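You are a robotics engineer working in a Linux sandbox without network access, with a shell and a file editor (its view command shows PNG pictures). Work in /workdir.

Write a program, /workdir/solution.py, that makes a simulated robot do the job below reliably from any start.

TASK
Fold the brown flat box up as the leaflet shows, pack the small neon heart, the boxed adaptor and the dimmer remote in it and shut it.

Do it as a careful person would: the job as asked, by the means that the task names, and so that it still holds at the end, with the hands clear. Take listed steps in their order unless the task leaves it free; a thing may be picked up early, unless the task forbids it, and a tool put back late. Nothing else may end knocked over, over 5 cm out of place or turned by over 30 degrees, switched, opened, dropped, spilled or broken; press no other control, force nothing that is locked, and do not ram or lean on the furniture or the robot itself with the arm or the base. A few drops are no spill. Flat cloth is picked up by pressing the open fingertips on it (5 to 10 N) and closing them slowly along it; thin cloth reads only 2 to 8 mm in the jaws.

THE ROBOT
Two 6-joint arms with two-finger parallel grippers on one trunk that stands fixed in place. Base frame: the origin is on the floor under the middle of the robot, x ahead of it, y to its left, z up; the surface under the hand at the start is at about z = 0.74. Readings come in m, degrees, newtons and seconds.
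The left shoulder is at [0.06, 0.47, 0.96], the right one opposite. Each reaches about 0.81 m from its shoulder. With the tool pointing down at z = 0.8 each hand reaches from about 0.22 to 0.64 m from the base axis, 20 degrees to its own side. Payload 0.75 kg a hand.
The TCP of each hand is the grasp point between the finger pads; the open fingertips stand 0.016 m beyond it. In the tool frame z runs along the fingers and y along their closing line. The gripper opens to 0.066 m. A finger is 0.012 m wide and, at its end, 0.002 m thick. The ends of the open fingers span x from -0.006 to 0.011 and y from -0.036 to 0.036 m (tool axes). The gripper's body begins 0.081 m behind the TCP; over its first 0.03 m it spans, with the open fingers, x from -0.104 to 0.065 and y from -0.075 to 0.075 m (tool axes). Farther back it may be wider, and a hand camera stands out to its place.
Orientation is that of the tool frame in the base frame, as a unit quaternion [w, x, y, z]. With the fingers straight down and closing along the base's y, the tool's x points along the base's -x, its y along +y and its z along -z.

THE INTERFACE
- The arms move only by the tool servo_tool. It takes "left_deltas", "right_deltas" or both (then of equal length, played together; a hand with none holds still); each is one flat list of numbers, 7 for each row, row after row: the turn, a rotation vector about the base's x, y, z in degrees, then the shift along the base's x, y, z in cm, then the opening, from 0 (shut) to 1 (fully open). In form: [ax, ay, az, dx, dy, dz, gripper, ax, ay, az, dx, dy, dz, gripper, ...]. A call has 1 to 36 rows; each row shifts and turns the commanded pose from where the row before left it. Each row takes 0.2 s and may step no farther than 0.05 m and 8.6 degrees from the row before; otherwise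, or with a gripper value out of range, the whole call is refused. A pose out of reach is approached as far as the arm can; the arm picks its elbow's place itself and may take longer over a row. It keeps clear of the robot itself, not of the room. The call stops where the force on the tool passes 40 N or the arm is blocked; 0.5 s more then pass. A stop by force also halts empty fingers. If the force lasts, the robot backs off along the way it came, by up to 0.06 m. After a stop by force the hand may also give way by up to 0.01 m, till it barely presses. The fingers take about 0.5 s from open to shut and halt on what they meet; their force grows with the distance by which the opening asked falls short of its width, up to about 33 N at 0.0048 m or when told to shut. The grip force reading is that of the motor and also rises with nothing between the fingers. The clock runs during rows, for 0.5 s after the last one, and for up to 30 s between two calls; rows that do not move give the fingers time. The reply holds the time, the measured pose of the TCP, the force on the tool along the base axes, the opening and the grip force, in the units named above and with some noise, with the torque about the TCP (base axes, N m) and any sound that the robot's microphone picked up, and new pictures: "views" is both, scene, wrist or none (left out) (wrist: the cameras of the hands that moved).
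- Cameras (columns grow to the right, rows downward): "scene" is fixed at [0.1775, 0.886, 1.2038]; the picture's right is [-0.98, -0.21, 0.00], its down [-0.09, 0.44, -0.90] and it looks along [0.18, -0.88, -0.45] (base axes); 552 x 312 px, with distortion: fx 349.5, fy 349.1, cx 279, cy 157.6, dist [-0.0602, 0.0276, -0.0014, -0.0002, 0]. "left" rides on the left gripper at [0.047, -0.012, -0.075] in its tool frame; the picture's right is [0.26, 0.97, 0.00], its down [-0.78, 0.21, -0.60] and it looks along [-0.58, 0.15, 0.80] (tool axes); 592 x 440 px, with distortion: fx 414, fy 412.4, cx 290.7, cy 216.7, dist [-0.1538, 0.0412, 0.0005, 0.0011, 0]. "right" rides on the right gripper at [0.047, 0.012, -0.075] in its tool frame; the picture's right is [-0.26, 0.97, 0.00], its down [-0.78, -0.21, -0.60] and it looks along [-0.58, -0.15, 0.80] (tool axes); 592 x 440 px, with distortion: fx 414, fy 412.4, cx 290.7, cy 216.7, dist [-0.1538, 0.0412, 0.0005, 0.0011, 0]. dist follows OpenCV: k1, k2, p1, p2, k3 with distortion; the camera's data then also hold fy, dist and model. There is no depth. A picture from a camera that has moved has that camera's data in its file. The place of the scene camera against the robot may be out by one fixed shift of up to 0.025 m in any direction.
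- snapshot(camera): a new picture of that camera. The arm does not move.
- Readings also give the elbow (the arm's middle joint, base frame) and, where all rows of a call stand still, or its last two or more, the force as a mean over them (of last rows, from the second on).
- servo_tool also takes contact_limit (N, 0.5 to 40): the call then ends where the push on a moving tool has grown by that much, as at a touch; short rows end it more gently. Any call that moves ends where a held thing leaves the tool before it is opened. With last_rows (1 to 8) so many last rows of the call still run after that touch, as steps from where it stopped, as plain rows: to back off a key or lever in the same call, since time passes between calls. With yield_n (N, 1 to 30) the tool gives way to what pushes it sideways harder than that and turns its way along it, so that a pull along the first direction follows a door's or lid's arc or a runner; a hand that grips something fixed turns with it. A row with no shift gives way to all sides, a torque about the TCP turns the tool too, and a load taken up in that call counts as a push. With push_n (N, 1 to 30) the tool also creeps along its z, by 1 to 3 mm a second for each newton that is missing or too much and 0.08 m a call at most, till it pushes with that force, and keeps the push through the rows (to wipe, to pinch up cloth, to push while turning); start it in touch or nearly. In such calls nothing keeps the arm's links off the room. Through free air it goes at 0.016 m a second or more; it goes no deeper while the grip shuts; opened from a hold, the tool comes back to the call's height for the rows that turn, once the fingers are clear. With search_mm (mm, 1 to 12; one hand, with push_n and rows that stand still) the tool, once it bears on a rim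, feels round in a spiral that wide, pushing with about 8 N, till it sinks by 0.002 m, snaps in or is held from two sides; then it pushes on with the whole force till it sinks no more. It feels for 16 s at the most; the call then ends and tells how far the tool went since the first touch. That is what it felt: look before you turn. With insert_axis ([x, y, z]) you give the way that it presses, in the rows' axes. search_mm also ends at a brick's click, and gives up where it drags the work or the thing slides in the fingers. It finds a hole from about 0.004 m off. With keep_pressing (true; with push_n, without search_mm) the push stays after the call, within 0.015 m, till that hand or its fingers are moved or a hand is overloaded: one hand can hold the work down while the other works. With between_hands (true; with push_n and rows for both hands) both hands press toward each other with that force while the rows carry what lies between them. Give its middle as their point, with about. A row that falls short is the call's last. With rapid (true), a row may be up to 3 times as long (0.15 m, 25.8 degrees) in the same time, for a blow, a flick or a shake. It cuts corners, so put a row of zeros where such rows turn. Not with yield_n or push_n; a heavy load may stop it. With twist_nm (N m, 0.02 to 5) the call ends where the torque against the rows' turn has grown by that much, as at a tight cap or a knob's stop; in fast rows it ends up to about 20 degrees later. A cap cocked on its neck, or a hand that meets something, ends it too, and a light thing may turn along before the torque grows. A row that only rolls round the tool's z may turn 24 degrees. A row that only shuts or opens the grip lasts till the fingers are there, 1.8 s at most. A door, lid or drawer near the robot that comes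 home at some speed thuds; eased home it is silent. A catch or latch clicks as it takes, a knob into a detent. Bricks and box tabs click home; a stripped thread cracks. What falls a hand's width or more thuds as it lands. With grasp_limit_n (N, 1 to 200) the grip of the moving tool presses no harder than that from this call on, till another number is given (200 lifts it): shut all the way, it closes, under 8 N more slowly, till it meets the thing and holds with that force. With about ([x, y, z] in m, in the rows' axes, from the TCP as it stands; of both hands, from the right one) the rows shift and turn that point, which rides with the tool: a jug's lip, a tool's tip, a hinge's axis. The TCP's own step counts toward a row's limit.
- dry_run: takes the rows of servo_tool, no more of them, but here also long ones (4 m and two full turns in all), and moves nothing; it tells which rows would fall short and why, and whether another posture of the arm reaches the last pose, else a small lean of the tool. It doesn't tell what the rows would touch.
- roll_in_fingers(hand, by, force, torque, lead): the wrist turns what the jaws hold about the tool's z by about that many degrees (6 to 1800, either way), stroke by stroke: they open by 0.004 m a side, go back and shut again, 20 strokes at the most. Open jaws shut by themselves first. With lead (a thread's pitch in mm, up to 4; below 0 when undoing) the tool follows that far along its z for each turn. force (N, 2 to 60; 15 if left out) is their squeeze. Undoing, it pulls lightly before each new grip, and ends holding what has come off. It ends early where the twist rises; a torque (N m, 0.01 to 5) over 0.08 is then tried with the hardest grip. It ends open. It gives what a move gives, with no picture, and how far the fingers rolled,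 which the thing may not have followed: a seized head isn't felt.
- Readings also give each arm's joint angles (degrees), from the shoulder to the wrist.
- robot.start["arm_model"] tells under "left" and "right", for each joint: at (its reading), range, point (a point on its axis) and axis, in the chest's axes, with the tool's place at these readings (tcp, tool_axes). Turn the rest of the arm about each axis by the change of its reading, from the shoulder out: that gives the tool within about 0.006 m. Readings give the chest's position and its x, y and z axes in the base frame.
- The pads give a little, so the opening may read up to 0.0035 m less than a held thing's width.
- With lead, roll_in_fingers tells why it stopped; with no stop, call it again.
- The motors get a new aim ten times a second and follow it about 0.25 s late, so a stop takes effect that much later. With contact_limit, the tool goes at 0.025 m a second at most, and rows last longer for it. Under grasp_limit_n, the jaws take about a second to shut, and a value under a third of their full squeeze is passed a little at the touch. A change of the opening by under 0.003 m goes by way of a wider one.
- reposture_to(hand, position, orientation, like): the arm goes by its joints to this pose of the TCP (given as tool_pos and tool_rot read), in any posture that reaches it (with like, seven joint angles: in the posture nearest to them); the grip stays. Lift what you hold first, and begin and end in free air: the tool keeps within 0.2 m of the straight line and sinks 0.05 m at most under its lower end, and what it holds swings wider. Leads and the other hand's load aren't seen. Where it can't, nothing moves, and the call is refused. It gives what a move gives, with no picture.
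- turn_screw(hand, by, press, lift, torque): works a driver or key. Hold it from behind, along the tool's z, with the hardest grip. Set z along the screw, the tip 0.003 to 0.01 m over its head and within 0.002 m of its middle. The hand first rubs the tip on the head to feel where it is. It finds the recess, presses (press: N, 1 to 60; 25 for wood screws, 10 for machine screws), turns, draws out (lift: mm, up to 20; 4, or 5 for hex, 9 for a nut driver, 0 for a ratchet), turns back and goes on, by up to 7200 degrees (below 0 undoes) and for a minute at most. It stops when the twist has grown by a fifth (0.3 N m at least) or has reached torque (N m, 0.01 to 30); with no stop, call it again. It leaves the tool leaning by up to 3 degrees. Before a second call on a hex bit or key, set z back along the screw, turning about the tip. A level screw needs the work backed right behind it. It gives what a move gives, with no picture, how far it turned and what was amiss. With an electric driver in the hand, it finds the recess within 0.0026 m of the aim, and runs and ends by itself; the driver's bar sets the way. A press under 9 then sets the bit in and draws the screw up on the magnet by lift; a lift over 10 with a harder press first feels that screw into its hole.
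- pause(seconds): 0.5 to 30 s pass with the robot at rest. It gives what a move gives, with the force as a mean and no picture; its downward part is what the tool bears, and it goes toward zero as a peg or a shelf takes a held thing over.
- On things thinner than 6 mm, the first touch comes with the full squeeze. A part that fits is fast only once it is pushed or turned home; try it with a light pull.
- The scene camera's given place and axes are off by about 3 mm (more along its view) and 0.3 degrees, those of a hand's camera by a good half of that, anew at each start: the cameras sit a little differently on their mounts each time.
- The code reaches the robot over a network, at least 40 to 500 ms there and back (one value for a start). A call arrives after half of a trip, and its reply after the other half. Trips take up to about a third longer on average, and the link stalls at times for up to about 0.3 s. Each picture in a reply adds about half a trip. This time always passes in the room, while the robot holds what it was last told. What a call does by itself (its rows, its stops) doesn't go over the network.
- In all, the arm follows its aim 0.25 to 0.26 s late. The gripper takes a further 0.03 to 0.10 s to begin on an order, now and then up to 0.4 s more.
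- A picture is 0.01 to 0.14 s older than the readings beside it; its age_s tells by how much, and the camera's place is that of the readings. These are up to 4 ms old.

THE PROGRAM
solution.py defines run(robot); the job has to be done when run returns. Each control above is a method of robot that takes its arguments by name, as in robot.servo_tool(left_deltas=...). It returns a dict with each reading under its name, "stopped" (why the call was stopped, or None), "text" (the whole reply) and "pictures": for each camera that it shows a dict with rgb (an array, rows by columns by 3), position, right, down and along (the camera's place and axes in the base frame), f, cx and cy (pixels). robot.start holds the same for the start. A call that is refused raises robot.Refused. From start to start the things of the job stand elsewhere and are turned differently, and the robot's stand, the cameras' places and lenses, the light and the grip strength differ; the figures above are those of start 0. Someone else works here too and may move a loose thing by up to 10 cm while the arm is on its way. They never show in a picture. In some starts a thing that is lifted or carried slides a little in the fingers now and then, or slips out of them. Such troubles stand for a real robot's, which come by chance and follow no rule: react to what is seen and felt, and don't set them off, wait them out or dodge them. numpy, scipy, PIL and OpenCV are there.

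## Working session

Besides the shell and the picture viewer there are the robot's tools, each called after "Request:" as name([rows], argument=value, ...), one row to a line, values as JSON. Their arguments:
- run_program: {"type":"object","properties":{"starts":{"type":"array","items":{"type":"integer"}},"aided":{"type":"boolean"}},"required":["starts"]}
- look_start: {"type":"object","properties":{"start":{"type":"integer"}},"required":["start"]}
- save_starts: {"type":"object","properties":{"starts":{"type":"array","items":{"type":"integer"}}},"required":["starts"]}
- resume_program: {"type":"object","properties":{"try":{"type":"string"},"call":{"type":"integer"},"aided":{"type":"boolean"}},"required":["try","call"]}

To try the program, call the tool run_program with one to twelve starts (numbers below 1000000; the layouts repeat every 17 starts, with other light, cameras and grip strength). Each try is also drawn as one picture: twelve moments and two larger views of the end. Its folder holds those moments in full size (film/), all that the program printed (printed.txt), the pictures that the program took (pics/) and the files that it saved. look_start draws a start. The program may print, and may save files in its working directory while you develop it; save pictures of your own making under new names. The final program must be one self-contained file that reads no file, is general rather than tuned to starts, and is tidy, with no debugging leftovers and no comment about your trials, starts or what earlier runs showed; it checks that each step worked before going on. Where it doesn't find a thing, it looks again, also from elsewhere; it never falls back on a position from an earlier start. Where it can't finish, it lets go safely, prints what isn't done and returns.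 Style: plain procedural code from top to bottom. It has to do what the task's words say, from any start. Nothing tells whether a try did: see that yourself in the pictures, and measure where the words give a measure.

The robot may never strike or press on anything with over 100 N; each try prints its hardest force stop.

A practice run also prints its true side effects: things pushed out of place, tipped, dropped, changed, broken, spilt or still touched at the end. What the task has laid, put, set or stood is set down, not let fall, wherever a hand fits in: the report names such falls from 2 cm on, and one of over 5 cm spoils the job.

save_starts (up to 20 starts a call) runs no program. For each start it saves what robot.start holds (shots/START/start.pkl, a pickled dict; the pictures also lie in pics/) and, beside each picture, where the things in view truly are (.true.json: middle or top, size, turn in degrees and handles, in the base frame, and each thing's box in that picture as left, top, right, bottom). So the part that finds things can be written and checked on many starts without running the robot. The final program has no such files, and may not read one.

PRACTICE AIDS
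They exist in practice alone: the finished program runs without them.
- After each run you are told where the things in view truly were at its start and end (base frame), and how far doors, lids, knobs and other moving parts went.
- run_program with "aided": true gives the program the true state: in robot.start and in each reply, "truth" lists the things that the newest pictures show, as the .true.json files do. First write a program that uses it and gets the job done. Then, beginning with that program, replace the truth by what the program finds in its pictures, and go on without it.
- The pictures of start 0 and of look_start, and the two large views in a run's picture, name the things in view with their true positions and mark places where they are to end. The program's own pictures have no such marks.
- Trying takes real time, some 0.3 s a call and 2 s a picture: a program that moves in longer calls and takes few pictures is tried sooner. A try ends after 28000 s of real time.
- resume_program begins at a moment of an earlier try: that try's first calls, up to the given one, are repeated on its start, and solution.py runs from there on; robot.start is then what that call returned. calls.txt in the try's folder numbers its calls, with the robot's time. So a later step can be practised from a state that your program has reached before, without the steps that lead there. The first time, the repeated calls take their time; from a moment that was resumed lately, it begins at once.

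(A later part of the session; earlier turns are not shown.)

```bash
cd /workdir && cat src/50_fold.py
```

```text
# ---------------------------------------------------------------- folding
# Card springs back to about 0.6 of the angle at which it was held, so each crease is bent well past its goal.

ACROSS, LENGTHWISE = (1, 0, 0), (0, 1, 0)
SIDES = ('side+', 'side-')
FRONT = ('front', 'top', 'inner')
FIRST_PLACE, SECOND_PLACE, LAST_PLACE = (0.395, 0.23), (0.36, 0.23), (0.354, 0.088)
LEFT_CALIBRATION = [
    (0, 40, 200, DOWN, (1, 0, 0)), (90, 20, 110, DOWN, (1, 0, 0)), (-20, 120, 130, (0, -0.5, -1), (1, 0, 0)),
    (60, 90, 130, DOWN, (0, 1, 0)), (-40, 60, 150, (0.4, 0, -1), (0, 1, 0)), (0, 160, 180, DOWN, (-1, 0, 0)),
    (60, -60, 120, (0.2, -0.2, -1), (-1, 0.5, 0)), (-60, 40, 110, DOWN, (1, 0, 0))]
RIGHT_CALIBRATION = [
    (-20, -200, 190, (0, 0.25, -1), (-1, 0, 0)), (-60, -210, 110, (0, 0.1, -1), (-1, 0.3, 0)),
    (-60, -170, 130, (0, 0.3, -1), (0, 1, 0)), (0, -150, 170, (0, 0.8, -1), (1, 0, 0)),
    (40, -220, 110, (0, 0.2, -1), (-1, -0.4, 0))]
FRONT_VIEWS = [(-70, -110, 160, (0, 0.5, -1), LENGTHWISE), (-50, -170, 140, (0, 0.2, -1), (-1, 0, 0)),
               (-30, -120, 170, (0.4, 0.3, -1), (1, 1, 0))]
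TRAY_VIEWS = [(-40, -105, 140, DOWN, (-1, 0, 0)), (-80, -60, 160, (0, 1, -1), (1, 1, 0))] + FRONT_VIEWS
BACK_VIEWS = [(-40, 160, 140), (-70, 60, 180, (-0.3, 0, -1), LENGTHWISE), (0, 100, 220)]
LID_VIEWS = [(-50, 250, 260, DOWN, (1, 1, 0)), (-70, 280, 260, (0, -0.8, -1), LENGTHWISE), (-50, 180, 270),
             (30, 190, 280, (0.4, 0, -1), (0, -1, 0))]


def side_views(s):
    return [(12 + s * 90, 40, 140), (12 + s * 40, 60, 220), (s * 60, -40, 200, DOWN, (-1, 0, 0))]


def straddle(s):
    """Lift a low side a little: one fingertip presses on the floor, the other takes the side's edge,
    and the hand tips over the first."""
    name, hand = sided('side', s), 'left'
    theta, v = angle(name), 0 if s > 0 else -20
    flat, force = theta < 5, DOWN * (18 if s > 0 else 13)
    gap, level = min(66, 18 + 53.2 * cos(theta)), -2.8 if flat else -2
    # Tipping straight away from the shoulder would line the wrist up with the forearm, so the hand leans aside.
    shoulder = in_box(W[hand]['points'][0])
    bearing = np.degrees(np.arctan2(shoulder[1], s * (s * 100 - shoulder[0])))
    lean = np.copysign(max(0, 24 - abs(bearing)) / 1.45, bearing + 8)

    def inner_tip(place, tilt, jaws, ask=None, **options):
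        axes = tool_axes(along(s * sin(tilt), 0, -cos(tilt)), along(*ACROSS))
        axes = turn(axes[:, 1], lean * np.clip(tilt / 30, 0, 1)) @ axes
        return stop(place, axes, ask, **{'speed': 30, 'press': force, 'side': -s * jaws / 2, **options})

    def over(w, **options):
        return inner_tip(at(s * 88, v, w), level, gap, gap, press=None, **options)

    go(hand, over(80, speed=150, swing=True))
    settle(hand, over(max(18, 8 + 53.2 * sin(theta)), speed=150))
    work(hand, over(12, speed=60), over(1.5, speed=20))
    stay(hand)
    place = tip_pose(hand, -s * gap / 2)[0]
    work(hand, inner_tip(place, level, gap))
    if in_box(tip_pose(hand, -s * gap / 2)[0])[2] > 7:
        raise Trouble('a finger has landed on the side')
    touched(hand, -s * gap / 2, UP, at(0, 0, CARD - 0.3), 0.5)
    aim = level
    for _ in range(3 if flat else 0):
        tilt = np.degrees(np.arcsin(tip_pose(hand)[1][:, 2] @ along(s, 0, 0)))
        debug_note('tilt', tilt)
        if abs(tilt - level) < 0.2:
            break
        aim += level - tilt
        work(hand, inner_tip(place, aim, gap))
    work(hand, *[inner_tip(place, aim, gap - 5, gap - 14)] * 2, grasp_limit_n=9 if flat else 5)
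    debug_note('caught', width(hand), in_box(tip_pose(hand, -s * width(hand) / 2)[0]), in_box(tip_pose(hand, s * width(hand) / 2)[0]))
    still = 0
    for tilt in [11, 23, 35] + [46] * 10:
        jaws = width(hand)
        work(hand, inner_tip(place, tilt, jaws, max(0, jaws - 12), press=force if jaws > 32 else DOWN * 5),
             grasp_limit_n=16 if tilt > 40 and theta > 20 else 10)
        debug_note('|', tilt, width(hand), W['reading'][hand + '_finger_force'])
        still = still + 1 if tilt > 40 and abs(jaws - width(hand)) < 1.5 else 0
        if still > 3 or width(hand) < 6 or (theta < 20 and W['reading'][hand + '_finger_force'] < 1):
            break
    jaws = width(hand)
    stay(hand)
    place, wide = tip_pose(hand, -s * jaws / 2)[0], min(66, jaws + 25)
    go(hand, inner_tip(place, tilt, jaws, press=DOWN * 4), inner_tip(place, tilt, jaws + 5, jaws + 5, press=DOWN * 4),
       inner_tip(place, max(0, tilt - 30) if jaws > 20 else 0, wide, wide, speed=60, press=DOWN * 2),
       inner_tip(place + UP * 0.09, 0, wide, 66, speed=150, press=None), grasp_limit_n=200)


def pinch(hand, *stops, thickest=6):
    """Shut the jaws on card and make sure that it is between them."""
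    work(hand, *stops, grasp_limit_n=200)
    holds_card(hand, thickest)


def holds_card(hand, thickest=6):
    debug_note('jaws', width(hand))
    if not 0.7 < width(hand) < thickest:
        raise Trouble(f'the {hand} hand does not hold the card')


def overbend(s):
    """Pinch a half-raised side, lean it far in and hold it there."""
    theta = angle(sided('side', s))

    def wall(degrees, above=0, **options):
        tilt = max(degrees - 90, -12)
        return box_stop(s * (96.5 + 35 * cos(degrees)), 0, 1.5 + 35 * sin(degrees) + above,
                        (s * sin(tilt), 0, -cos(tilt)), **options)

    go('left', wall(theta, 70, gap=50, swing=True))
    settle('left', wall(theta, 35), 2)
    enter('left', wall(theta, speed=60))
    pinch('left', wall(max(theta, 78), gap=0, speed=25))
    carry(FIRST_PLACE)
    work('left', *[wall(a, speed=60) for a in np.linspace(max(theta, 78), 144, 8)[1:]])
    wait(7)
    go('left', *[wall(a, speed=60) for a in np.linspace(144, 85, 6)[1:]], wall(85, gap=30), wall(85, 70, gap=66))
    for kind in ('front ear', 'back ear'):
        expect(sided(kind, s), -2, 3)


def fold_side(s):
    name = sided('side', s)
    for _ in range(10):
        look('left', side_views(s), name)
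        theta = angle(name)
        if theta > 81:
            return
        expect(name, theta, 30)
        if theta > 55:
            overbend(s)
            expect(name, 85, 10)
        else:
            straddle(s)
            expect(name, theta + 25, 18)
    raise Trouble('a side does not stay up')


def pinch_side(s, v):
    """Take hold of a raised side with the left hand."""
    def wall(w, out=0, **options):
        return box_stop(s * (96.5 + out), v, w, DOWN, (s, 0, 0), **options)

    out = 35 * cos(angle(sided('side', s)))
    go('left', wall(120, out, gap=40, swing=True), wall(70, out))
    enter('left', wall(22, out, speed=60))
    pinch('left', wall(22, gap=0, speed=15))


def carry(goal):
    """Slide the box by the side that the left hand holds, till it stands square at the goal."""
    stay('left')
    (place, axes), (origin, box_axes) = tip_pose('left'), box_frame()
    work('left', stop(np.r_[goal, origin[2]] + (place - origin) @ box_axes, box_axes.T @ axes, speed=60))
    W['x'][POSE] = *goal, 0
    doubt(POSE, [0.005, 0.005, 0.03])


def release_side():
    stay('left')
    place, axes = tip_pose('left')
    go('left', stop(place + UP * 0.002, axes, 30), stop(place + UP * 0.11, axes))


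def move_box(goal):
    """Make sure that the box stands square at a place; slide it there by a side if it does not."""
    for _ in range(5):
        s = -1 if angle('side-') > 70 and W['x'][0] > 0.343 else 1
        shaken(sided('side', s), by=2)
        look('left', side_views(s))
        if np.all(np.abs(W['x'][POSE] - (*goal, 0)) < (0.009, 0.016, 0.07)):
            return
        pinch_side(s, 0)
        carry(goal)
        release_side()
    raise Trouble('the box does not follow the hand')


def hold_down(u, v):
    """Keep the box from turning, with the right hand's fingertips on a panel that lies flat."""
    press_on('right', at(u, v, CARD), tool_axes(along(0, 0.56, -1), along(*ACROSS)), 12, 20)


def fold_ear(s, end):
    """Fold in the ear of the side s at the front (end -1) or back (end 1)."""
    name = sided('front ear' if end < 0 else 'back ear', s)

    def ear(degrees, w, out=0, **options):
        closing = s * end * cos(degrees), sin(degrees), 0
        return box_stop(s * (96.5 + out - 44 * sin(degrees)), end * (78.3 + 44 * cos(degrees)), w, DOWN, closing, **options)

    look('left', BACK_VIEWS if end > 0 else side_views(s))
    begin = max(0, angle(name))
    out = 40 * cos(angle(sided('side', s)))
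    go('left', ear(begin, 150, out, gap=44, swing=True))
    hold_down(*((-s * 50, -12) if end > 0 else (-s * 70, -178)))
    settle('left', ear(begin, 68, out), 3)
    enter('left', ear(begin, 22, out, speed=60))
    pinch('left', ear(begin, 22, gap=0, speed=15))
    expect(name, 50, 35)
    work('left', *[ear(a, 22, speed=80) for a in np.linspace(begin, 148, 14)[1:]])
    wait(6)
    holds_card('left')
    work('left', *[ear(a, 22, speed=80) for a in np.linspace(148, 86, 6)[1:]], ear(86, 24, gap=25))
    go('left', ear(86, 70), ear(86, 130, gap=66))
    lift_off('right')
    expect(name, 86, 2)
    shaken(sided('side', s), by=2)


def finger(which, u, v, w, tilt, gap, push=(0, 0), **options):
    """A waypoint for one fingertip (-1 the nearer to the front, 1 the farther) of a hand that closes lengthwise
    and points towards the back. push is a force and its angle below the level."""
    press = push[0] * along(0, cos(push[1]), -sin(push[1]))
    return box_stop(u, v, w, (0, sin(tilt), -cos(tilt)), LENGTHWISE, gap=gap, side=which * gap / 2, press=press, **options)


def raise_front():
    """Get a finger under the front wall, stand it up and break the crease along its top."""
    def shovel(v, w, **options):
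        return finger(-1, -35, v, w, 45, 66, **options)

    move_box(SECOND_PLACE)
    pinch_side(-1, 40)
    held = tip_pose('left')
    go('right', shovel(-250, 110, swing=True), shovel(-225, 55))
    if angle('front') < 25:
        work('left', stop(held[0] + UP * 0.038, held[1], speed=50))
        holds_card('left')
        go('right', shovel(-180, 12, speed=60), shovel(-160, 12, speed=60))
        work('left', stop(held[0] + UP * 0.001, held[1], speed=50))
    expect('front', 45, 20)
    expect('top', 35, 20)
    work('right', shovel(-148, 32, speed=40), shovel(-134, 53, speed=40), shovel(-107, 69, speed=40),
         shovel(-80, 74, speed=40, push=(3, 0)))
    work('right', shovel(-66, 70, speed=20, push=(10, 30)), shovel(-59, 59, speed=20, push=(10, 70)),
         shovel(-58, 47, speed=20, push=(10, 100)))
    wait(4)
    debug_tell('front held')
    go('right', shovel(-66, 72, speed=60), shovel(-95, 85, speed=80), shovel(-190, 85), shovel(-240, 110))
    release_side()
    shaken(*SIDES, by=3)
    look('right', FRONT_VIEWS, 'front', 'top')
    if angle('front') < 35 or angle('top') < 35:
        raise Trouble('the front wall does not stay bent')


def front_grip(pitch, w, **options):
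    """A waypoint for jaws on the doubled front wall, with the box tipped forward by some degrees."""
    return box_stop(10, -81.7 + 3.5 * cos(pitch) - w * sin(pitch), w * cos(pitch) + 3.5 * sin(pitch),
                    (0, sin(pitch), -cos(pitch)), LENGTHWISE, **options)


def roll_front():
    """With the left hand holding the box, roll the inner wall over the ears and down against the front wall."""
    def over(v, w, tilt, gap=60, **options):
        return finger(1, 10, v, w, tilt, gap, **options)

    def before(v, w, tilt, **options):
        return finger(-1, 10, v, w, tilt, 66, **options)

    move_box(LAST_PLACE)
    pinch_side(-1, 45)
    look('right', FRONT_VIEWS)
    if angle('top') + angle('inner') < 88:
        way = [over(-150, 87, 15), over(-110, 87, 15, speed=60), over(-58, 83, 12, speed=50), over(-41, 73, 10, speed=40, push=(2, 40))]
    else:
        way = [before(-150, 27, 52), before(-100, 28, 52, speed=50), before(-83, 32, 52, speed=30), over(-40, 68, 38, 54, speed=30)]
    go('right', over(-190, 130, 15, swing=True), way[0])
    for name in FRONT:
        expect(name, 65, 18)
    work('right', *way[1:], over(-35, 51, 6, 54, speed=40, push=(2, 90)))
    work('right', over(-39, 34, 3, 51, speed=20, push=(2, 120)), over(-50, 22, 2, 38, speed=20, push=(2, 130)))
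    work('right', over(-62, 17, 2, 25, speed=20))


def squeeze_front():
    """Squeeze the doubled wall shut; where the tabs drag on the floor, ease off and squeeze again."""
    for _ in range(5):
        work('right', front_grip(2, 17, gap=min(25, width('right') + 5), speed=20),
             *[front_grip(2, 17, gap=0, speed=15)] * 2, grasp_limit_n=200)
        debug_note('jaws', width('right'))
        if width('right') < 9.5:
            break
    if not 6.5 < width('right') < 11:
        raise Trouble('the inner wall does not come down')


def draw_tabs_in():
    """Slide the lightly closed jaws down the doubled wall, which draws its tabs into their slots."""
    wait(2)
    stay('right')
    place, axes = tip_pose('right')
    for force in (3, 7, 11, 13):
        if not W['clicks']:
            work('right', *[stop(place, axes, 0, press=DOWN * force)] * 2, grasp_limit_n=5)
            wait(1)
            debug_tell('drawn')


def expect_front(top):
    for name in (*FRONT, 'front ear+', 'front ear-', *SIDES):
        expect(name, {'top': top, 'inner': 179 - top}.get(name, 89.5), 1.5)


def lock_front():
    """Roll the inner wall down till its tabs click, and press them home."""
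    if not W['clicks']:
        roll_front()
        for _ in range(3):
            squeeze_front()
            draw_tabs_in()
            if W['clicks']:
                break
        else:
            raise Trouble('the tabs do not click home')
        expect_front(81)
        back_off('right', 100)
        release_side()
    look('right', TRAY_VIEWS)
    press_on('right', at(-10, -75, 58), tool_axes(DOWN, along(*ACROSS)), 19, 66, height=40)
    wait(2)
    debug_tell('pressed')
    if in_box(tip_pose('right')[0])[2] < 48:
        W['clicks'] = 0
        for name in FRONT:
            expect(name, 65, 18)
        raise Trouble('the inner wall has sprung out')
    lift_off('right', 60)
    expect_front(89)


def raise_back():
    """Tip the box by its front wall, get a finger under the lid's end and swing it up."""
    def under(v, w, slope=45, gap=66, **options):
        return box_stop(0, v, w, (0, -cos(slope), -sin(slope)), (0, sin(slope), -cos(slope)), gap=gap, side=gap / 2, **options)

    def arc(degrees, radius=196, **options):
        return under(81.7 + radius * cos(degrees), radius * sin(degrees), max(45, degrees - 20), 66 if degrees < 60 else 40, **options)

    move_box(LAST_PLACE)
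    look('right', TRAY_VIEWS)
    go('left', under(385, 150, swing=True))
    if angle('back') < 12:
        go('right', front_grip(3, 130, gap=30, swing=True))
        settle('right', front_grip(3, 70), 2)
        enter('right', front_grip(2, 28, speed=60))
        pinch('right', front_grip(2, 28, gap=0, speed=15), thickest=13)
        work('right', front_grip(15, 28, speed=20))
        holds_card('right', 13)
    go('left', under(365, 55), under(322, 12, speed=60), under(300, 12, speed=60))
    if angle('back') < 12:
        work('right', front_grip(1, 28, speed=25))
        go('right', front_grip(1, 28, gap=30), front_grip(1, 110))
    hold_down(-10, 10)
    expect('back', 35, 18)
    expect('lid', 10, 12)
    work('left', *[arc(a, 215 - 0.4 * min(a, 50), speed=90) for a in range(12, 103, 10)])
    wait(6)
    debug_tell('back held')
    go('left', *[arc(a, speed=120) for a in (85, 70, 55, 48)], arc(48, 290))
    look('left', LID_VIEWS, 'back', 'lid')
    if angle('back') + angle('lid') < 32:
        raise Trouble('the back wall does not stay up')


def either_way(hand, path):
    """The way round (1 or -1) in which a hand can follow a path with its jaws."""
    for flip in (-1, 1):
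        try:
            plan(hand, path(flip))
            return flip
        except Trouble:
            pass
    raise Trouble(f'the {hand} hand cannot reach round the lid')


def bend_wing(s):
    """Take a wing from the lid's end and turn it in till it lies almost back on the lid."""
    name = sided('wing', s)
    begin, slant = angle(name), 22 if s > 0 else 12

    def wing(degrees, flip, away=0, **options):
        frames = folded({name: degrees})
        axes = frames[name][0]
        pointing = -cos(slant) * axes[:, 1] - s * sin(slant) * axes[:, 0]
        return stop(on(frames, name, s * 129, 250 + away, 1.5), tool_axes(pointing, flip * axes[:, 2]), **options)

    flip = either_way('left', lambda way: [wing(begin, way, 50, swing=True)] + [wing(a, way) for a in np.linspace(begin, 155, 10)])
    go('left', wing(begin, flip, 50, gap=50, swing=True))
    settle('left', wing(begin, flip, 35), 2)
    enter('left', wing(begin, flip, speed=60))
    pinch('left', wing(begin, flip, gap=0, speed=15))
    expect(name, 80, 25)
    work('left', *[wing(a, flip, speed=80) for a in np.linspace(begin, 152, 15)[1:]])
    wait(7)
    debug_tell('held %.1f' % width('left'))
    go('left', *[wing(a, flip, speed=80) for a in np.linspace(152, 85, 6)[1:]], wing(85, flip, gap=20),
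       wing(85, flip, 50), wing(85, flip, 80, gap=66))


def hold_floor():
    """Have the right hand keep the box still while the lid is worked on."""
    if not W['right']['press'].any():
        move_box(LAST_PLACE)
        look('right', TRAY_VIEWS)
        hold_down(-10, 10)


def fold_wing(s):
    name = sided('wing', s)
    hold_floor()
    for _ in range(4):
        shaken('back', 'lid', 'flap')
        look('left', LID_VIEWS, 'back', 'lid', name)
        if angle(name) > 83:
            return
        bend_wing(s)
    raise Trouble('a wing does not stay up')


def fold_flap():
    """Bend the flap only so far that it will press against the front wall from inside and keep the lid shut."""
    def edge(back, degrees, depth=20, **options):
        frames = folded({'back': back, 'flap': degrees})
        axes = frames['flap'][0]
        return stop(on(frames, 'flap', 0, 333 - depth, 1.5), tool_axes(-axes[:, 1], -axes[:, 2]), **options)

    hold_floor()
    for _ in range(3):
        shaken('back', 'lid')
        look('left', LID_VIEWS, 'back', 'lid', 'flap')
        back, begin = angle('back'), angle('flap')
        if begin > 40:
            lift_off('right')
            return
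        go('left', edge(back, begin, -80, gap=60, swing=True), edge(back, begin, -20))
        enter('left', edge(back, begin, speed=60))
        pinch('left', edge(back, begin, gap=0, speed=15))
        expect('flap', 45, 20)
        work('left', *[edge(back + (30 - back) * t, begin + (90 - begin) * t, speed=80) for t in np.linspace(0, 1, 12)[1:]])
        wait(4)
        go('left', *[edge(30 + 15 * t, 90 - 38 * t, speed=80) for t in np.linspace(0, 1, 6)[1:]],
           edge(45, 52, gap=30), edge(45, 52, -60))
    raise Trouble('the flap does not stay bent')
```

```bash
cd /workdir && cat src/55_items.py src/60_pack.py src/70_shut.py src/90_run.py
```

```text
# ---------------------------------------------------------------- seeing the things to pack
# Each thing: its length, width and height (mm), the height and hue (degrees) of the pattern on its top,
# and the place and heading that it is to have in the box.

THINGS = {
    'neon heart': {'size': (75, 58, 10), 'top': 14, 'hue': -33, 'goal': (-33, 34), 'heading': 90},
    'boxed adaptor': {'size': (78, 46, 24), 'top': 24, 'hue': -147, 'goal': (40, 2), 'heading': 90},
    'dimmer remote': {'size': (62, 34, 14), 'top': 15, 'hue': 183, 'goal': (-36, -29), 'heading': 0}}
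HEART = [(2, -24), (24, -2), (28, 5), (27, 12), (22, 19), (15, 21), (9, 18), (2, 11)]


def make_pattern(name):
    """Weights for colour and for dark print, at 2 px per mm, that sum to 1 over the thing's top seen from above."""
    colour, ink = np.zeros((2, 241, 241), 'f4')

    def pixel(x, y):
        return round(120 + 2 * x), round(120 + 2 * y)

    def patch(image, x0, y0, x1, y1, weight):
        cv2.rectangle(image, pixel(x0, y0), pixel(x1, y1), weight, -1)

    if name == 'neon heart':
        patch(colour, -40, -32, 40, 32, -0.5)
        cv2.polylines(colour, [np.array([pixel(s * x, y) for x, y in HEART]) for s in (1, -1)], False, 1, 15)
    elif name == 'boxed adaptor':
        patch(colour, -52, -23, 52, 30, -1)
        patch(colour, -39, 9, 39, 23, 1)
        patch(colour, -36, 13, 6, 19, 0.5)
        patch(ink, -36, -9, 34, 7, -0.4)
        patch(ink, -36, -4, 34, 2, 1)
    else:
        patch(colour, -38, -24, 38, 24, -0.25)
        patch(colour, -31, -17, 31, 17, 1)
        for x in (-16.5, 16.5):
            cv2.circle(colour, pixel(x, 0), 19, -2, -1)
    share = 0.3 if ink.any() else 0
    return np.dstack([(1 - share) * colour / colour[colour > 0].sum(), share * ink / max(1, ink[ink > 0].sum())])


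PATTERNS = {name: make_pattern(name) for name in THINGS}


def thing_evidence(picture, name):
    """For each pixel how far it has the colour of a thing's pattern, and how far it is dark print."""
    light = np.log(picture['colour'] + 0.08)
    colour = light @ np.exp(1j * np.radians(np.array([0, 120, 240]) - THINGS[name]['hue']))
    match = np.clip((np.abs(colour) - 0.24) / 0.12, 0, 1) * np.clip((22 - np.abs(np.angle(colour, deg=True))) / 6, 0, 1)
    ink = np.clip(cv2.morphologyEx(light.mean(2), cv2.MORPH_BLACKHAT, np.ones((15, 15))) / 0.2, 0, 1)
    return np.dstack([match, ink]) * picture['free'][..., None]


def best_match(picture, name, evidence, middle, reach, cell, yaws):
    """The score, place and yaw at which a thing's pattern fits best within reach (m) of a place."""
    half, margin = round(reach / cell), round(0.055 / cell)
    corner = middle - (half + margin) * cell
    above = from_above(picture, evidence, corner, cell, (2 * (half + margin) + 1,) * 2, THINGS[name]['top'] * MM)
    scale = 0.5 * MM / cell
    pattern, best = cv2.GaussianBlur(PATTERNS[name], (0, 0), 0.5 / scale) / scale ** 2, (-1,)
    for yaw in yaws:
        warp = cv2.getRotationMatrix2D((120, 120), -yaw, scale) + [[0, 0, margin - 120]]
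        scores = cv2.matchTemplate(above, cv2.warpAffine(pattern, warp, (2 * margin + 1,) * 2), cv2.TM_CCORR)
        _, score, _, where = cv2.minMaxLoc(scores)
        best = max(best, (score, *(middle + (np.array(where) - half) * cell), yaw))
    return best[0], np.array(best[1:3]), best[3]


def outline(name, place, yaw, height=0):
    """The corners of a thing, so many mm over the table."""
    corners = np.array([(1, 1, 0), (-1, 1, 0), (-1, -1, 0), (1, -1, 0)]) * THINGS[name]['size'] * MM / 2
    return np.r_[place[:2], W['x'][3] + height * MM] + corners @ turn(UP, yaw).T


def spot(picture, name, middle=(0.42, -0.03), reach=0.36):
    """The place on the table and the yaw of a thing that is wholly in a picture, or None."""
    evidence = thing_evidence(picture, name)
    _, place, yaw = best_match(picture, name, evidence, np.array(middle[:2]), reach, 2.5 * MM, range(0, 360, 6))
    score, place, yaw = best_match(picture, name, evidence, place, 4 * MM, 0.5 * MM, yaw + np.arange(-5., 6))
    pixels, seen = project(picture, *camera_pose(picture, W['x'])[:2], outline(name, place, yaw, THINGS[name]['top']))
    whole = seen.all() and sample(picture['free'], pixels).sum() > 2
    debug_spot(name, score, whole, place, yaw)
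    return (np.r_[place, W['x'][3]], yaw) if score > 0.55 and whole else None


# ---------------------------------------------------------------- packing

SEARCH_VIEWS = [(0.44, -0.36, 120), (0.44, -0.24, 60), (0.26, -0.36, 90), (0.38, -0.18, 60), (0.34, -0.14, 90),
                (0.26, -0.42, 90), (0.5, -0.42, 60), (0.26, -0.12, 0), (0.32, -0.42, 120)]  # x, y and heading
HAND_CORNERS = np.array([(65, 0, -98), (-104, 0, -98), (0, 75, -98), (0, -75, -98)]) * MM  # from the fingers' ends
PLATFORM = (0.187, 0.86)  # the hand has to keep ahead of the robot's platform, or above it
TABLE_CORNER, TABLE_CELL, TABLE_SHAPE = np.array([0.1, -0.5]), 0.003, (250, 250)


def slanted(heading, tilt, roll=1):
    """Tool axes with level jaws and the fingers tilted towards a heading; with roll 1 the camera is underneath."""
    ahead = np.array([cos(heading), sin(heading), 0])
    return tool_axes(ahead * sin(tilt) + DOWN * cos(tilt), roll * np.cross(UP, ahead))


def bearing(place):
    x, y, _ = place - W['right']['points'][0]
    return np.degrees(np.arctan2(y, x))


def viewpoint(place, axes, distance, **options):
    """A waypoint from which the right camera sees a place between the fingers."""
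    return stop(place + axes @ [0.03, 0, -distance * MM], axes, 66, **options)


def can_follow(stops):
    """Whether the right hand can follow a path from a view of its start, with some reach to spare."""
    stops = [viewpoint(stops[0]['place'], stops[0]['axes'], 75), *stops]
    corners = np.vstack([point['place'] + HAND_CORNERS @ point['axes'].T for point in stops])
    q = posture('right', stops[0])
    if q is None or np.any((corners[:, 0] < PLATFORM[0]) & (corners[:, 2] < PLATFORM[1])):
        return False
    try:
        for point in stops:
            q = straight('right', q, point, 1)[-1]
            if q[2] < np.radians(34) or np.abs(q[3]) > 1.7 or np.abs(q[5]) > 2.95:
                return False
    except Trouble:
        return False
    return True


def search_pictures():
    make_way_for('right')
    for x, y, heading in SEARCH_VIEWS:
        go('right', stop([x, y, 1.07], slanted(heading, 0), 66, swing=True), grasp_limit_n=200)
        yield take_picture('right')


def find_thing(name):
    for picture in search_pictures():
        seen = spot(picture, name)
        if seen:
            return seen
    raise Trouble(f'the {name} cannot be found')


def look_closely(name, place, yaw, axes, distance=60):
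    """Measure a thing's place and yaw from just above it, with the hand turned as it will work on it."""
    top = place + UP * THINGS[name]['top'] * MM
    go('right', viewpoint(top, axes, distance + 70, swing=True), viewpoint(top, axes, distance))
    seen = spot(take_picture('right'), name, place, 0.04)
    if not seen or np.linalg.norm(seen[0] - place) > 0.025 or abs(sin(seen[1] - yaw)) > 0.3:
        raise Trouble(f'the {name} is not where it was')
    return seen[0], (seen[1] - yaw + 90) % 180 - 90


def lies_inside(name, place, yaw):
    """Whether a thing lies in the box, clear of where the lid's wings and flap go."""
    u, v, _ = in_box(outline(name, place, yaw)).T
    return np.abs(u).max() < 88 and v.min() > -62 and v.max() < 80


def grips(place, yaw, tilts):
    """The headings, tilts and rolls with which the jaws would lie across a thing, the best first."""
    ahead = bearing(place) + (yaw - bearing(place) + 90) % 180 - 90
    return [(heading, tilt, roll) for roll in (1, -1) for heading in (ahead, ahead + 180) for tilt in tilts]


def goal_of(name):
    return at(*THINGS[name]['goal'], CARD), np.degrees(W['x'][2]) + THINGS[name]['heading']


def way_in(name, place, heading, tilt, roll):
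    """The path that takes a thing over the front wall to its place in the box, or None."""
    goal, yaw = goal_of(name)
    turned = (yaw - heading + 180) % 360 - 180
    for degrees in (turned, turned - np.copysign(360, turned)):
        path = [stop(place + (goal - place) * t + UP * height * MM, slanted(heading + degrees * t, tilt, roll))
                for t, height in ((0, 0), (0, 77), (0.25, 77), (0.5, 77), (0.75, 77), (1, 74), (1, -3))]
        if can_follow(path):
            return path
    return None


def grip_for_packing(name, place, yaw):
    return next((grip for grip in grips(place, yaw, (14, 25, 31)) if way_in(name, place, *grip)), None)


def holds(name):
    debug_note('jaws', width('right'))
    if not -6 < width('right') - THINGS[name]['size'][1] < 3:
        raise Trouble(f'the {name} is not in the hand')


def grasp(name, place, axes):
    _, breadth, height = THINGS[name]['size']
    settle('right', stop(place + UP * (height + 16) * MM, axes, min(66, breadth + 16), speed=80), 1.2)
    enter('right', stop(place - UP * 3 * MM, axes, speed=40), within=10)
    set_jaws('right', 0, grasp_limit_n=24)
    holds(name)


def let_go():
    stay('right')
    place, axes = tip_pose('right')
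    set_jaws('right', min(66, width('right') + 9), grasp_limit_n=200)
    go('right', stop(place + UP * 0.025, axes, speed=60), stop(place + UP * 0.085, axes))


def put_in(name, place, yaw, grip):
    heading, tilt, roll = grip
    place, turned = look_closely(name, place, yaw, slanted(*grip))
    path = way_in(name, place, heading + turned, tilt, roll)
    if not path:
        raise Trouble(f'the {name} is out of reach')
    grasp(name, place, path[0]['axes'])
    go('right', *path[1:-1])
    holds(name)
    work('right', dict(path[-1], speed=50))
    if miss('right', path[-1])[2] > 33:
        go('right', *path[-2:0:-1])
        work('right', dict(path[0], speed=50))
    debug_note('down', miss('right', path[-1]), width('right'))
    let_go()
    goal, yaw = goal_of(name)
    place, turned = look_closely(name, goal, yaw, path[-1]['axes'], 110)
    if not lies_inside(name, place, yaw + turned):
        raise Trouble(f'the {name} does not lie well in the box')


def free_shifts(name, place, yaw):
    """Ways to slide a thing, sorted by how little else lies on them or beside the thing at their ends."""
    bare = np.zeros(TABLE_SHAPE, 'f4')
    for _, picture in zip(range(5), search_pictures()):
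        colour = picture['colour']
        plain = (colour.min(2) > 0.45) & (colour.max(2) < 1.18 * colour.min(2)) & (picture['free'] > 0)
        bare = np.maximum(bare, from_above(picture, cv2.erode(plain.astype('u1'), np.ones((7, 7))),
                                           TABLE_CORNER, TABLE_CELL, TABLE_SHAPE))

    def covered(*shapes):
        mask = np.zeros(TABLE_SHAPE, 'f4')
        for corners in shapes:
            cells = np.round((corners[:, :2] - TABLE_CORNER) / TABLE_CELL).astype('i4')
            cv2.fillConvexPoly(mask, cv2.convexHull(cells), 1)
        return mask

    corners = outline(name, place, yaw)
    fingers = place + np.array([(15, 58, 0), (-15, 58, 0), (-15, -58, 0), (15, -58, 0)]) * MM @ turn(UP, yaw).T
    clutter = (1 - bare) * (1 - cv2.dilate(covered(corners), np.ones((7, 7))))
    shifts = [np.array([cos(a), sin(a), 0]) * far * MM for a in range(0, 360, 15) for far in range(40, 221, 20)]
    return sorted(shifts, key=lambda shift: np.sum(clutter * covered(np.vstack([corners, corners + shift]), fingers + shift))
                  + 400 * np.linalg.norm(shift))


def slide(name, place, yaw, shifts):
    """Slide a thing by the first of some shifts that the hand can make, with closed fingertips on its middle."""
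    height = UP * THINGS[name]['size'][2] * MM
    for shift in shifts:
        for heading, tilt in [(yaw + 90, 0), (yaw - 90, 0)] + [(bearing(place), tilt) for tilt in (12, 24, 34, 42, -20)]:
            axes = slanted(heading, tilt)
            if can_follow([stop(place + height, axes), stop(place + height + shift, axes)]):
                begin = press_on('right', look_closely(name, place, yaw, axes)[0] + height, axes, 7, 2, height=35)
                debug_note('slide', shift / MM, tilt, (begin - place) / MM)
                work('right', stop(begin + shift, axes, speed=50, press=DOWN * 8 + 2 * unit(shift)))
                lift_off('right', height=70)
                return
    raise Trouble(f'the {name} cannot be reached')


def pack(name):
    """Lay a thing in the box. Where the jaws cannot take it as it lies, slide it to a better place first."""
    failures = 0
    for _ in range(9):
        try:
            look('right', TRAY_VIEWS)
            place, yaw = find_thing(name)
            if lies_inside(name, place, yaw):
                return
            grip = grip_for_packing(name, place, yaw)
            if np.all(np.abs(in_box(place)[:2]) < 85):
                slide(name, place, yaw, [(goal_of(name)[0] - place) * [part, part, 0] for part in (1, 0.6)])
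            elif not grip or failures % 3 == 2:
                shifts = free_shifts(name, place, yaw)
                slide(name, place, yaw, (shift for shift in shifts if grip_for_packing(name, place + shift * 0.85, yaw)))
                failures = 0
            else:
                return put_in(name, place, yaw, grip)
        except Trouble as trouble:
            print('Once more, because', trouble)
            failures += 1
            clear_hands()
    raise Trouble(f'the {name} is not packed')


# ---------------------------------------------------------------- shutting

SHUT_VIEWS = [(-60, -140, 190, (0, 0.3, -1), (-1, 1, 0)), (-20, -130, 220, (0.4, 0, -1), (-1, 0, 0)),
              (-50, -170, 210, (0.4, 0.6, -1), (-1, 1, 0))]
LOW_VIEWS = [(-40, -130, 110, (0, 1, -1), (-1, 1, 0)), (-60, -120, 150, (0, 0.3, -1), (-1, 1, 0))] + SHUT_VIEWS


def behind(v, w=50, tilt=43, **options):
    """A waypoint for the left hand's lower fingertip behind the back wall; the upper one then leans on the lid."""
    return box_stop(0, v, w, (0, -sin(tilt), -cos(tilt)), (0, cos(tilt), -sin(tilt)), gap=66, side=33, **options)


def stand_back_wall():
    """With the right hand against the front wall, push the back wall upright and keep it so."""
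    def block(v, w, **options):
        return box_stop(0, v, w, (0, 1, -1), gap=66, **options)

    shaken('back', 'lid')
    look('left', LID_VIEWS, 'back', 'lid')
    look('right', TRAY_VIEWS)
    go('left', behind(310, 130, 58, swing=True), behind(290, 60, 58))
    go('right', block(-125, 95, swing=True), block(-95, 42, speed=60))
    work('right', block(-86, 42, speed=20))
    work('left', behind(200, 44, 58, speed=80), behind(130, speed=60), behind(83, speed=30, press=along(0, -1, 0) * 3))
    wait(5)
    debug_tell('behind')
    go('right', block(-115, 60, speed=60), block(-170, 170))
    expect('back', 89, 3)
    expect('lid', 50, 15)
    shaken('flap')


def on_lid(lid, tilt, **options):
    """A waypoint for the right hand's farther fingertip on the lid, near its flap."""
    place = on(folded({'back': 90, 'lid': lid}), 'lid', 0, 258, 0)
    return stop(place, tool_axes(along(0, sin(tilt), -cos(tilt)), along(*LENGTHWISE)), 32, side=16, **options)


def tuck_flap():
    """Bend the flap in with one finger while the other brings the lid down, till the flap is behind the front wall."""
    def on_flap(lid, flap, tilt, gap, away=0, beyond=0, **options):
        place = on(folded({'back': 90, 'lid': lid, 'flap': flap}), 'flap', 0, 315.5, -away) + beyond * MM * along(0, 1, 0)
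        return stop(place, tool_axes(along(0, sin(tilt), -cos(tilt)), along(*LENGTHWISE)), gap, side=-gap / 2, **options)

    lid, flap = angle('lid'), angle('flap')
    go('right', on_flap(lid, flap, 30, 50, 40, swing=True))
    settle('right', on_flap(lid, flap, 30, 50, 15), 2)
    work('right', on_flap(lid + 1, flap, 30, 50, speed=30),
         *[on_flap(lid + (60 - lid) * t, flap + (112 - flap) * t, 30 + 12 * t, 50 - 18 * t, beyond=11 * t, speed=30)
           for t in np.linspace(0, 1, 6)[1:]])
    debug_tell('bent')
    work('right', on_flap(68, 112, 43, 32, beyond=11, speed=40), on_flap(83, 110, 44, 32, beyond=11, speed=40))
    debug_tell('in')
    work('right', on_lid(85, 25, speed=30), on_lid(85, 8, speed=30))
    debug_tell('let')


def press_lid(seconds):
    work('right', on_lid(92, 8, speed=25), on_lid(92, 8, speed=25, press=DOWN * 8))
    wait(seconds)
    lift_off('right')


def look_at_lid():
    expect('lid', 72, 14)
    expect('flap', 70, 22)
    look('right', LOW_VIEWS)
    return angle('lid')


def shut_box():
    stand_back_wall()
    for _ in range(4):
        look('right', SHUT_VIEWS, 'lid', 'flap')
        tuck_flap()
        press_lid(0.5)
        if look_at_lid() > 76:
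            break
    else:
        raise Trouble('the flap does not go in')
    go('right', on_lid(60, 8, swing=True))
    press_lid(4)
    go('left', behind(110, 60), behind(150, 140))
    wait(3)
    shaken('back')
    if look_at_lid() < 84:
        raise Trouble('the lid does not stay shut')


# ---------------------------------------------------------------- the job

def find_box():
    find_blank()
    drag_blank()
    calibrate('left', LEFT_CALIBRATION)


def calibrate_right():
    park('left')
    calibrate('right', RIGHT_CALIBRATION)
    park('right')


STEPS = [
    ('finding the flat box', find_box),
    ('folding up the far side', fold_side, 1),
    ('setting the box straight', move_box, FIRST_PLACE),
    ('folding up the near side', fold_side, -1),
    ('bringing the box nearer', move_box, SECOND_PLACE),
    ('checking the right arm against the box', calibrate_right),
    ('folding in the far front ear', fold_ear, 1, -1),
    ('folding in the near front ear', fold_ear, -1, -1),
    ('raising the front wall', raise_front),
    ('bringing the box between the hands', move_box, LAST_PLACE),
    ('locking the front wall', lock_front),
    ('folding in the far back ear', fold_ear, 1, 1),
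    ('folding in the near back ear', fold_ear, -1, 1),
    ('raising the back wall', raise_back),
    ('folding the far wing', fold_wing, 1),
    ('folding the near wing', fold_wing, -1),
    ('folding the flap', fold_flap),
    *[('packing the ' + name, pack, name) for name in THINGS],
    ('shutting the box', shut_box)]


def run(robot):
    W.update(robot=robot, reading=robot.start, clicks=0)
    set_up_estimate()
    set_up_arms(robot.start)
    done = 0
    try:
        for _, step, *arguments in STEPS:
            attempt(step, *arguments)
            done += 1
        print('The box is folded, packed and shut.')
    except (Trouble, robot.Refused) as trouble:
        print(f'Stopped, because {trouble}. Not done:', ', '.join(step[0] for step in STEPS[done:]))
    try:
        clear_hands()
    except (Trouble, robot.Refused) as trouble:
        print('Not done: taking the hands clear, because', trouble)
```

```bash
cd /workdir && cat dev/k3.py dev/debug.py dev/build.py dev/vt.py dev/it.py dev/ed.py dev/sm dev/lg dev/pk.py
```

```text
import traceback
def run(robot):
    begin(robot)
    try:
        for n, (text, step, *arguments) in enumerate(STEPS):
            if n >= W.get('step', 0):
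                W['step'] = n; checkpoint('%02d' % n); log('>>', text)
                attempt(step, *arguments)
        W['step'] = 99; checkpoint('99'); log('DONE')
    except Trouble as t: print('gave up', t)
    except Exception: print(traceback.format_exc()[-700:])
    try: clear_hands()
    except Trouble as t: print('not clear', t)
    tell('end')


import pickle, base64, zlib, time
np.set_printoptions(precision=1, suppress=True, linewidth=200)
DBG = {'calls': 0, 'truth': {}, 'truth_now': {}, 'loud': False, 'notes': [], 'fits': []}
SHORT = {'left side': 'side-', 'right side': 'side+', 'front wall': 'front', 'back wall': 'back', 'wall top': 'top', 'inner wall': 'inner',
         'left front ear': 'front ear-', 'right front ear': 'front ear+', 'left back ear': 'back ear-', 'right back ear': 'back ear+',
         'lid': 'lid', 'lid flap': 'flap', 'left lid wing': 'wing-', 'right lid wing': 'wing+'}


def wrap(robot):
    def proxy(name):
        def call(**k):
            if name != 'dry_run':
                DBG['calls'] += 1
            r = getattr(robot, name)(**k)
            if 'truth' in r:
                DBG['truth_now'] = things(r)
                DBG['truth'].update(things(r))
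            return r
        return staticmethod(call)
    if 'truth' in robot.start:
        DBG['truth'].update(things(robot.start))
    return type('R', (), dict({n: proxy(n) for n in ('servo_tool', 'snapshot', 'pause', 'dry_run', 'reposture_to')}, start=robot.start, Refused=robot.Refused))


def things(r):
    t = r['truth']
    t = t['things'] if isinstance(t, dict) else t
    return {SHORT.get(a['name'].replace('brown flat box ', ''), a['name']): a for a in t}


def log(*a, **k):
    with open('log.txt', 'a') as f:
        print(*a, file=f, **k)


def debug_note(*a):
    DBG['notes'] += ['%.1f' % v if isinstance(v, float) else str(v) for v in a]


def flush():
    if DBG['notes']: log('   ', *DBG['notes'])
    DBG['notes'] = []


def debug_call(h):
    r = W['reading']
    p, A = tip_pose(h)
    g, B, _ = forward(h, W[h]['goal'] + W['x'][ZEROS[h]])
    R = box_frame()[1].T
    s = '#%d t%.0f %s %s e%s F%s w%.1f N%.0f' % (DBG['calls'], r['clock'], h[0], in_box(p), R @ (p - g - B @ TIP) * 1000, (R @ r[h + '_force']).round(0), width(h), r[h + '_finger_force'])
    extra = ' '.join(l for l in r['text'].split('\n') if not l.startswith(('left_', 'right_', 'clock', 'chest', 'head', 'left joints', 'right joints')))
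    s += ' ' + re.sub(r'stops so far: \d+, the hardest at \d+ N', '', extra)
    with open('moves.txt', 'a') as f:
        print(s, file=f)
    if DBG['loud'] or r['stopped'] or 'heard' in r['text'] or 'out of reach' in r['text']:
        flush(); log(s[:260])


def state():
    return {k: v if k != 'reading' else {a: b for a, b in v.items() if a != 'pictures'} for k, v in W.items() if k != 'robot'}


def debug_picture(picture):
    with open('pic_%03d.pkl' % DBG['calls'], 'wb') as f:
        pickle.dump(dict(picture=picture, W=state(), truth=DBG['truth_now']), f)


def short(k):
    return k.replace('ont ear', 'e').replace('ack ear', 'e')


def tell(tag='', cam='scene'):
    if not DBG['truth']: return
    r = W['robot'].snapshot(camera=cam); count_clicks(r); flush()
    if 'heard' in r['text']: log('HEARD in snapshot')
    t = DBG['truth_now']; b = t.get('brown flat box')
    log('T%d' % DBG['calls'], tag, b and (*b['centre'], b['yaw'], b['tilt']), ' '.join('%s=%.0f' % (short(k), v['now']) for k, v in sorted(t.items()) if abs(v.get('now', 0)) > 2))


def debug_look(names):
    flush(); t = DBG['truth_now']; b = t.get('brown flat box'); x = W['x']
    s = 'L%d t%.0f (%.3f %.3f %.0f)' % (DBG['calls'], W['reading']['clock'], x[0], x[1], np.degrees(x[2]))
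    if b: s += ' e(%.0f %.0f %.0f)' % ((x[0] - b['centre'][0]) * 1000, (x[1] - b['centre'][1]) * 1000, np.degrees(x[2]) - b['yaw'])
    for k in CREASES:
        if k in names or k in t and abs(t[k]['now'] - angle(k)) > 5:
            s += ' %s=%.0f' % (short(k), angle(k)) + ('/%.0f' % t[k]['now'] if k in t else '')
    log(s, *DBG['fits']); DBG['fits'] = []


def checkpoint(tag):
    flush(); log('== %s %d t%.0f' % (tag, DBG['calls'], W['reading']['clock']), end=' ')
    with open('ck_%s.pkl' % tag, 'wb') as f:
        pickle.dump((state(), DBG['calls']), f)


def restore(robot):
    far = lambda s: abs(s[0]['reading']['clock'] - robot.start.get('clock', 0)) * 0.001 + sum(np.linalg.norm(np.subtract(s[0]['reading'][h + '_tool_pos'], robot.start.get(h + '_tool_pos', 0))) for h in HANDS)
    old, DBG['calls'] = min(pickle.loads(zlib.decompress(base64.b64decode(RESUME))), key=far)
    W.update(old); W['robot'] = wrap(robot); DBG['truth'] = {'x': 0} if 'truth' in robot.start else {}


def debug_fit(picture, n, share, x):
    DBG['fits'].append('%s%d:%.2f' % (picture['hand'][0], n, share))


_print = print
def print(*a, file=None, **k):
    if file is None: flush(); log('!!%d' % DBG['calls'], *a, *DBG['fits']); DBG['fits'] = []
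    _print(*a, file=file, **k)


def begin(robot):
    if RESUME: return restore(robot)
    W.update(robot=wrap(robot), reading=robot.start, clicks=0)
    set_up_estimate(); set_up_arms(robot.start)


debug_tell = tell


def debug_spot(name, score, whole, place, yaw):
    t = [v for k, v in DBG['truth_now'].items() if name in k]
    if score < 0.3: return
    s = 'S%d %s %.2f%s (%.3f %.3f %.0f)' % (DBG['calls'], name[-6:], score, 'W' if whole else '', *place, yaw)
    if t: s += ' e(%.0f %.0f %.0f)' % (*((place - t[0]['centre'][:2]) * 1000), (yaw - t[0]['yaw'] + 90) % 180 - 90)
    flush(); log(s)
"""build.py main.py [checkpoint.pkl | pic_NNN.pkl ...]: dev build of solution.py"""
import sys, glob, base64, zlib, pickle
t = ''.join(open(f).read() for f in sorted(glob.glob('src/[1-9]*.py'))).split('def run(')[0] + open('dev/debug.py').read()
states = []
for f in sys.argv[2:]:
    c = pickle.load(open(f, 'rb'))
    s, n = (c['W'], int(f.split('_')[-1][:-4])) if isinstance(c, dict) else c
    states.append((s, n)); print(f.split('/')[1], 'resume at call', n)
t += 'RESUME = %r\n' % (base64.b64encode(zlib.compress(pickle.dumps(states))).decode() if states else None)
t += open(sys.argv[1]).read()
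open('solution.py', 'w').write(t); compile(t, 's', 'exec')
"""offline vision helpers"""
import pickle,glob,sys,time,warnings
warnings.simplefilter('ignore')
exec(''.join(open(f).read() for f in sorted(glob.glob('/workdir/src/[1-8]*.py'))))
np.set_printoptions(precision=1,suppress=True,linewidth=200)
LAST={}
def debug_fit(picture,n,share,x): LAST.update(n=n,share=share,x=x)
OLD=['front','top','inner','back','lid','flap','side+','front ear+','back ear+','wing+','side-','front ear-','back ear-','wing-']
def load(f):
    d=pickle.load(open(f,'rb')); W.clear(); W.update(d['W'])
    if len(W['x'])!=SIZE:
        x=np.zeros(SIZE);P=np.eye(SIZE)*1e-8;x[:28]=W['x'][:28];P[:28,:28]=W['P'][:28,:28]
        for i,n in enumerate(OLD): x[ANGLE[n]]=W['x'][28+i]
        W['x'],W['P']=x,P
        st=pickle.load(open('/workdir/shots/4/start.pkl','rb'))
        for h in HANDS: W[h]['white']=table_colour(st['pictures'][h])
    t=d['truth'] or {}; xt=W['x'].copy(); b=t.get('brown flat box')
    if b: xt[:3]=b['centre'][0],b['centre'][1],np.radians(b['yaw'])
    for k,v in t.items():
        if k in ANGLE: xt[ANGLE[k]]=np.radians(v['now'])
    return develop(d['picture']),xt,t
def draw(picture,x,text=''):
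    im=picture['rgb'].copy(); im[picture['card']==0]//=2
    place,view,_=camera_pose(picture,x); pts,_,_=silhouette(x,place); px,seen=project(picture,place,view,pts)
    for p in px[seen]: cv2.circle(im,tuple((p*8).astype(int)),10,(0,0,255),-1,cv2.LINE_AA,3)
    cv2.putText(im,text,(4,430),0,0.8,(255,255,0),2); return im
def montage(ims,cols,sc):
    ims=[cv2.resize(i,None,fx=sc,fy=sc,interpolation=cv2.INTER_AREA) for i in ims]
    while len(ims)%cols: ims.append(ims[0]*0)
    cv2.imwrite('/workdir/tmp/a.png',np.vstack([np.hstack(ims[i:i+cols]) for i in range(0,len(ims),cols)])[...,::-1])
exec(open('/workdir/dev/vt.py').read())
import os,json
FULL={'neon heart':'small neon heart','boxed adaptor':'boxed adaptor','dimmer remote':'dimmer remote'}
def item_pics():
    out=[]
    for d in sorted(glob.glob('/workdir/runs/05[45]_*')):
        r=[f for f in sorted(glob.glob(d+'/pic_*.pkl')) if pickle.load(open(f,'rb'))['picture']['hand']=='right']
        if r: out.append((d,r))
    return out
def debug_spot(name,score,whole,place,yaw): LAST.update(s=score,whole=whole,pl=place,y=yaw)
def check(f,p=None,t=None,far=30):
    if p is None: p,xt,t=load(f)
    out=[]
    for n in THINGS:
        spot(p,n); s,pl,y=LAST['s'],LAST['pl'],LAST['y']; tt=t.get(FULL[n]); w='W' if LAST['whole'] else ' '
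        e=(pl-tt['centre'][:2])*1000 if tt else np.array([99,99])
        if np.hypot(*e)<far:
            ey=(y-tt['yaw']+180)%360-180
            if n=='dimmer remote': ey=(ey+90)%180-90
            out.append('%.2f%s%3.0f%3.0f%4.0f'%(s,w,*e,ey))
        else: out.append(('%.2f%s FALSE    '%(s,w)) if s>0.3 else ' '*15)
    if any(o.strip() for o in out): print(f[-16:],*out,sep='|')

def sub(f,a,b,n=1):
    t=open(f).read(); assert t.count(a)>=1,(f,a)
    if n==1: assert t.count(a)==1,(f,a,t.count(a))
    open(f,'w').write(t.replace(a,b))
def between(f,a,b,new):
    t=open(f).read(); i=t.index(a); j=t.index(b,i) if b else len(t); open(f,'w').write(t[:i]+new+t[j:])
A='src/30_arms.py';E='src/40_see.py';L='src/45_look.py';F='src/50_fold.py';P='src/60_pack.py';S='src/70_shut.py';R='src/90_run.py'
#!/bin/bash
# sm run: only what is unusual, per start
for d in $(ls -d runs/$1 2>/dev/null || ls -d runs/$1*); do echo "--- $d"; awk '/^== /{step=$2; next} /^!!|^#|^T[0-9]+ end|HEARD/{ if ($0 ~ /click, click|held thing left/) next; print step, $0 }' $d/log.txt | sed 's/approached as far as the arm can//; s/(the readings are from after the stop)//; s/the commanded pose is now the measured one//; s/Once more, because//; s/hand out of reach, : //' | cut -c1-${3:-170} | head -${2:-14}; done
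#!/bin/bash
# lg run [from-pattern] [lines]
for d in $(ls -d runs/$1 2>/dev/null || ls -d runs/$1*); do echo "--- $d"; sed -n "/${2:-.}/,\$p" $d/log.txt | sed 's/approached as far as the arm can//; s/(the readings are from after the stop)//; s/the commanded pose is now the measured one//; s/Once more, because//' | cut -c1-${4:-200} | head -${3:-70}; done
exec(open('/workdir/dev/it.py').read())
p,xt,t=load('runs/064_start5/pic_390.pkl'); W['x'][:3]=float(sys.argv[1]),float(sys.argv[2]),0
for k in range(17):
    T={t['name']:t for f in glob.glob('shots/%d/pics/*.true.json'%k) for t in json.load(open(f))['things']}
    out=[]; t0=time.time()
    for n in THINGS:
        tt=T[FULL[n]]; pl=np.r_[tt['centre'][:2],0.74]; g=grip_for_packing(n,pl,tt['yaw'])
        out.append('%4.0f %d %2d'%((g[0]-bearing(pl)+180)%360-180,g[1],g[2]) if g else '   -      ')
    print(k,*out,'%.1f'%(time.time()-t0),sep=' | ')
```

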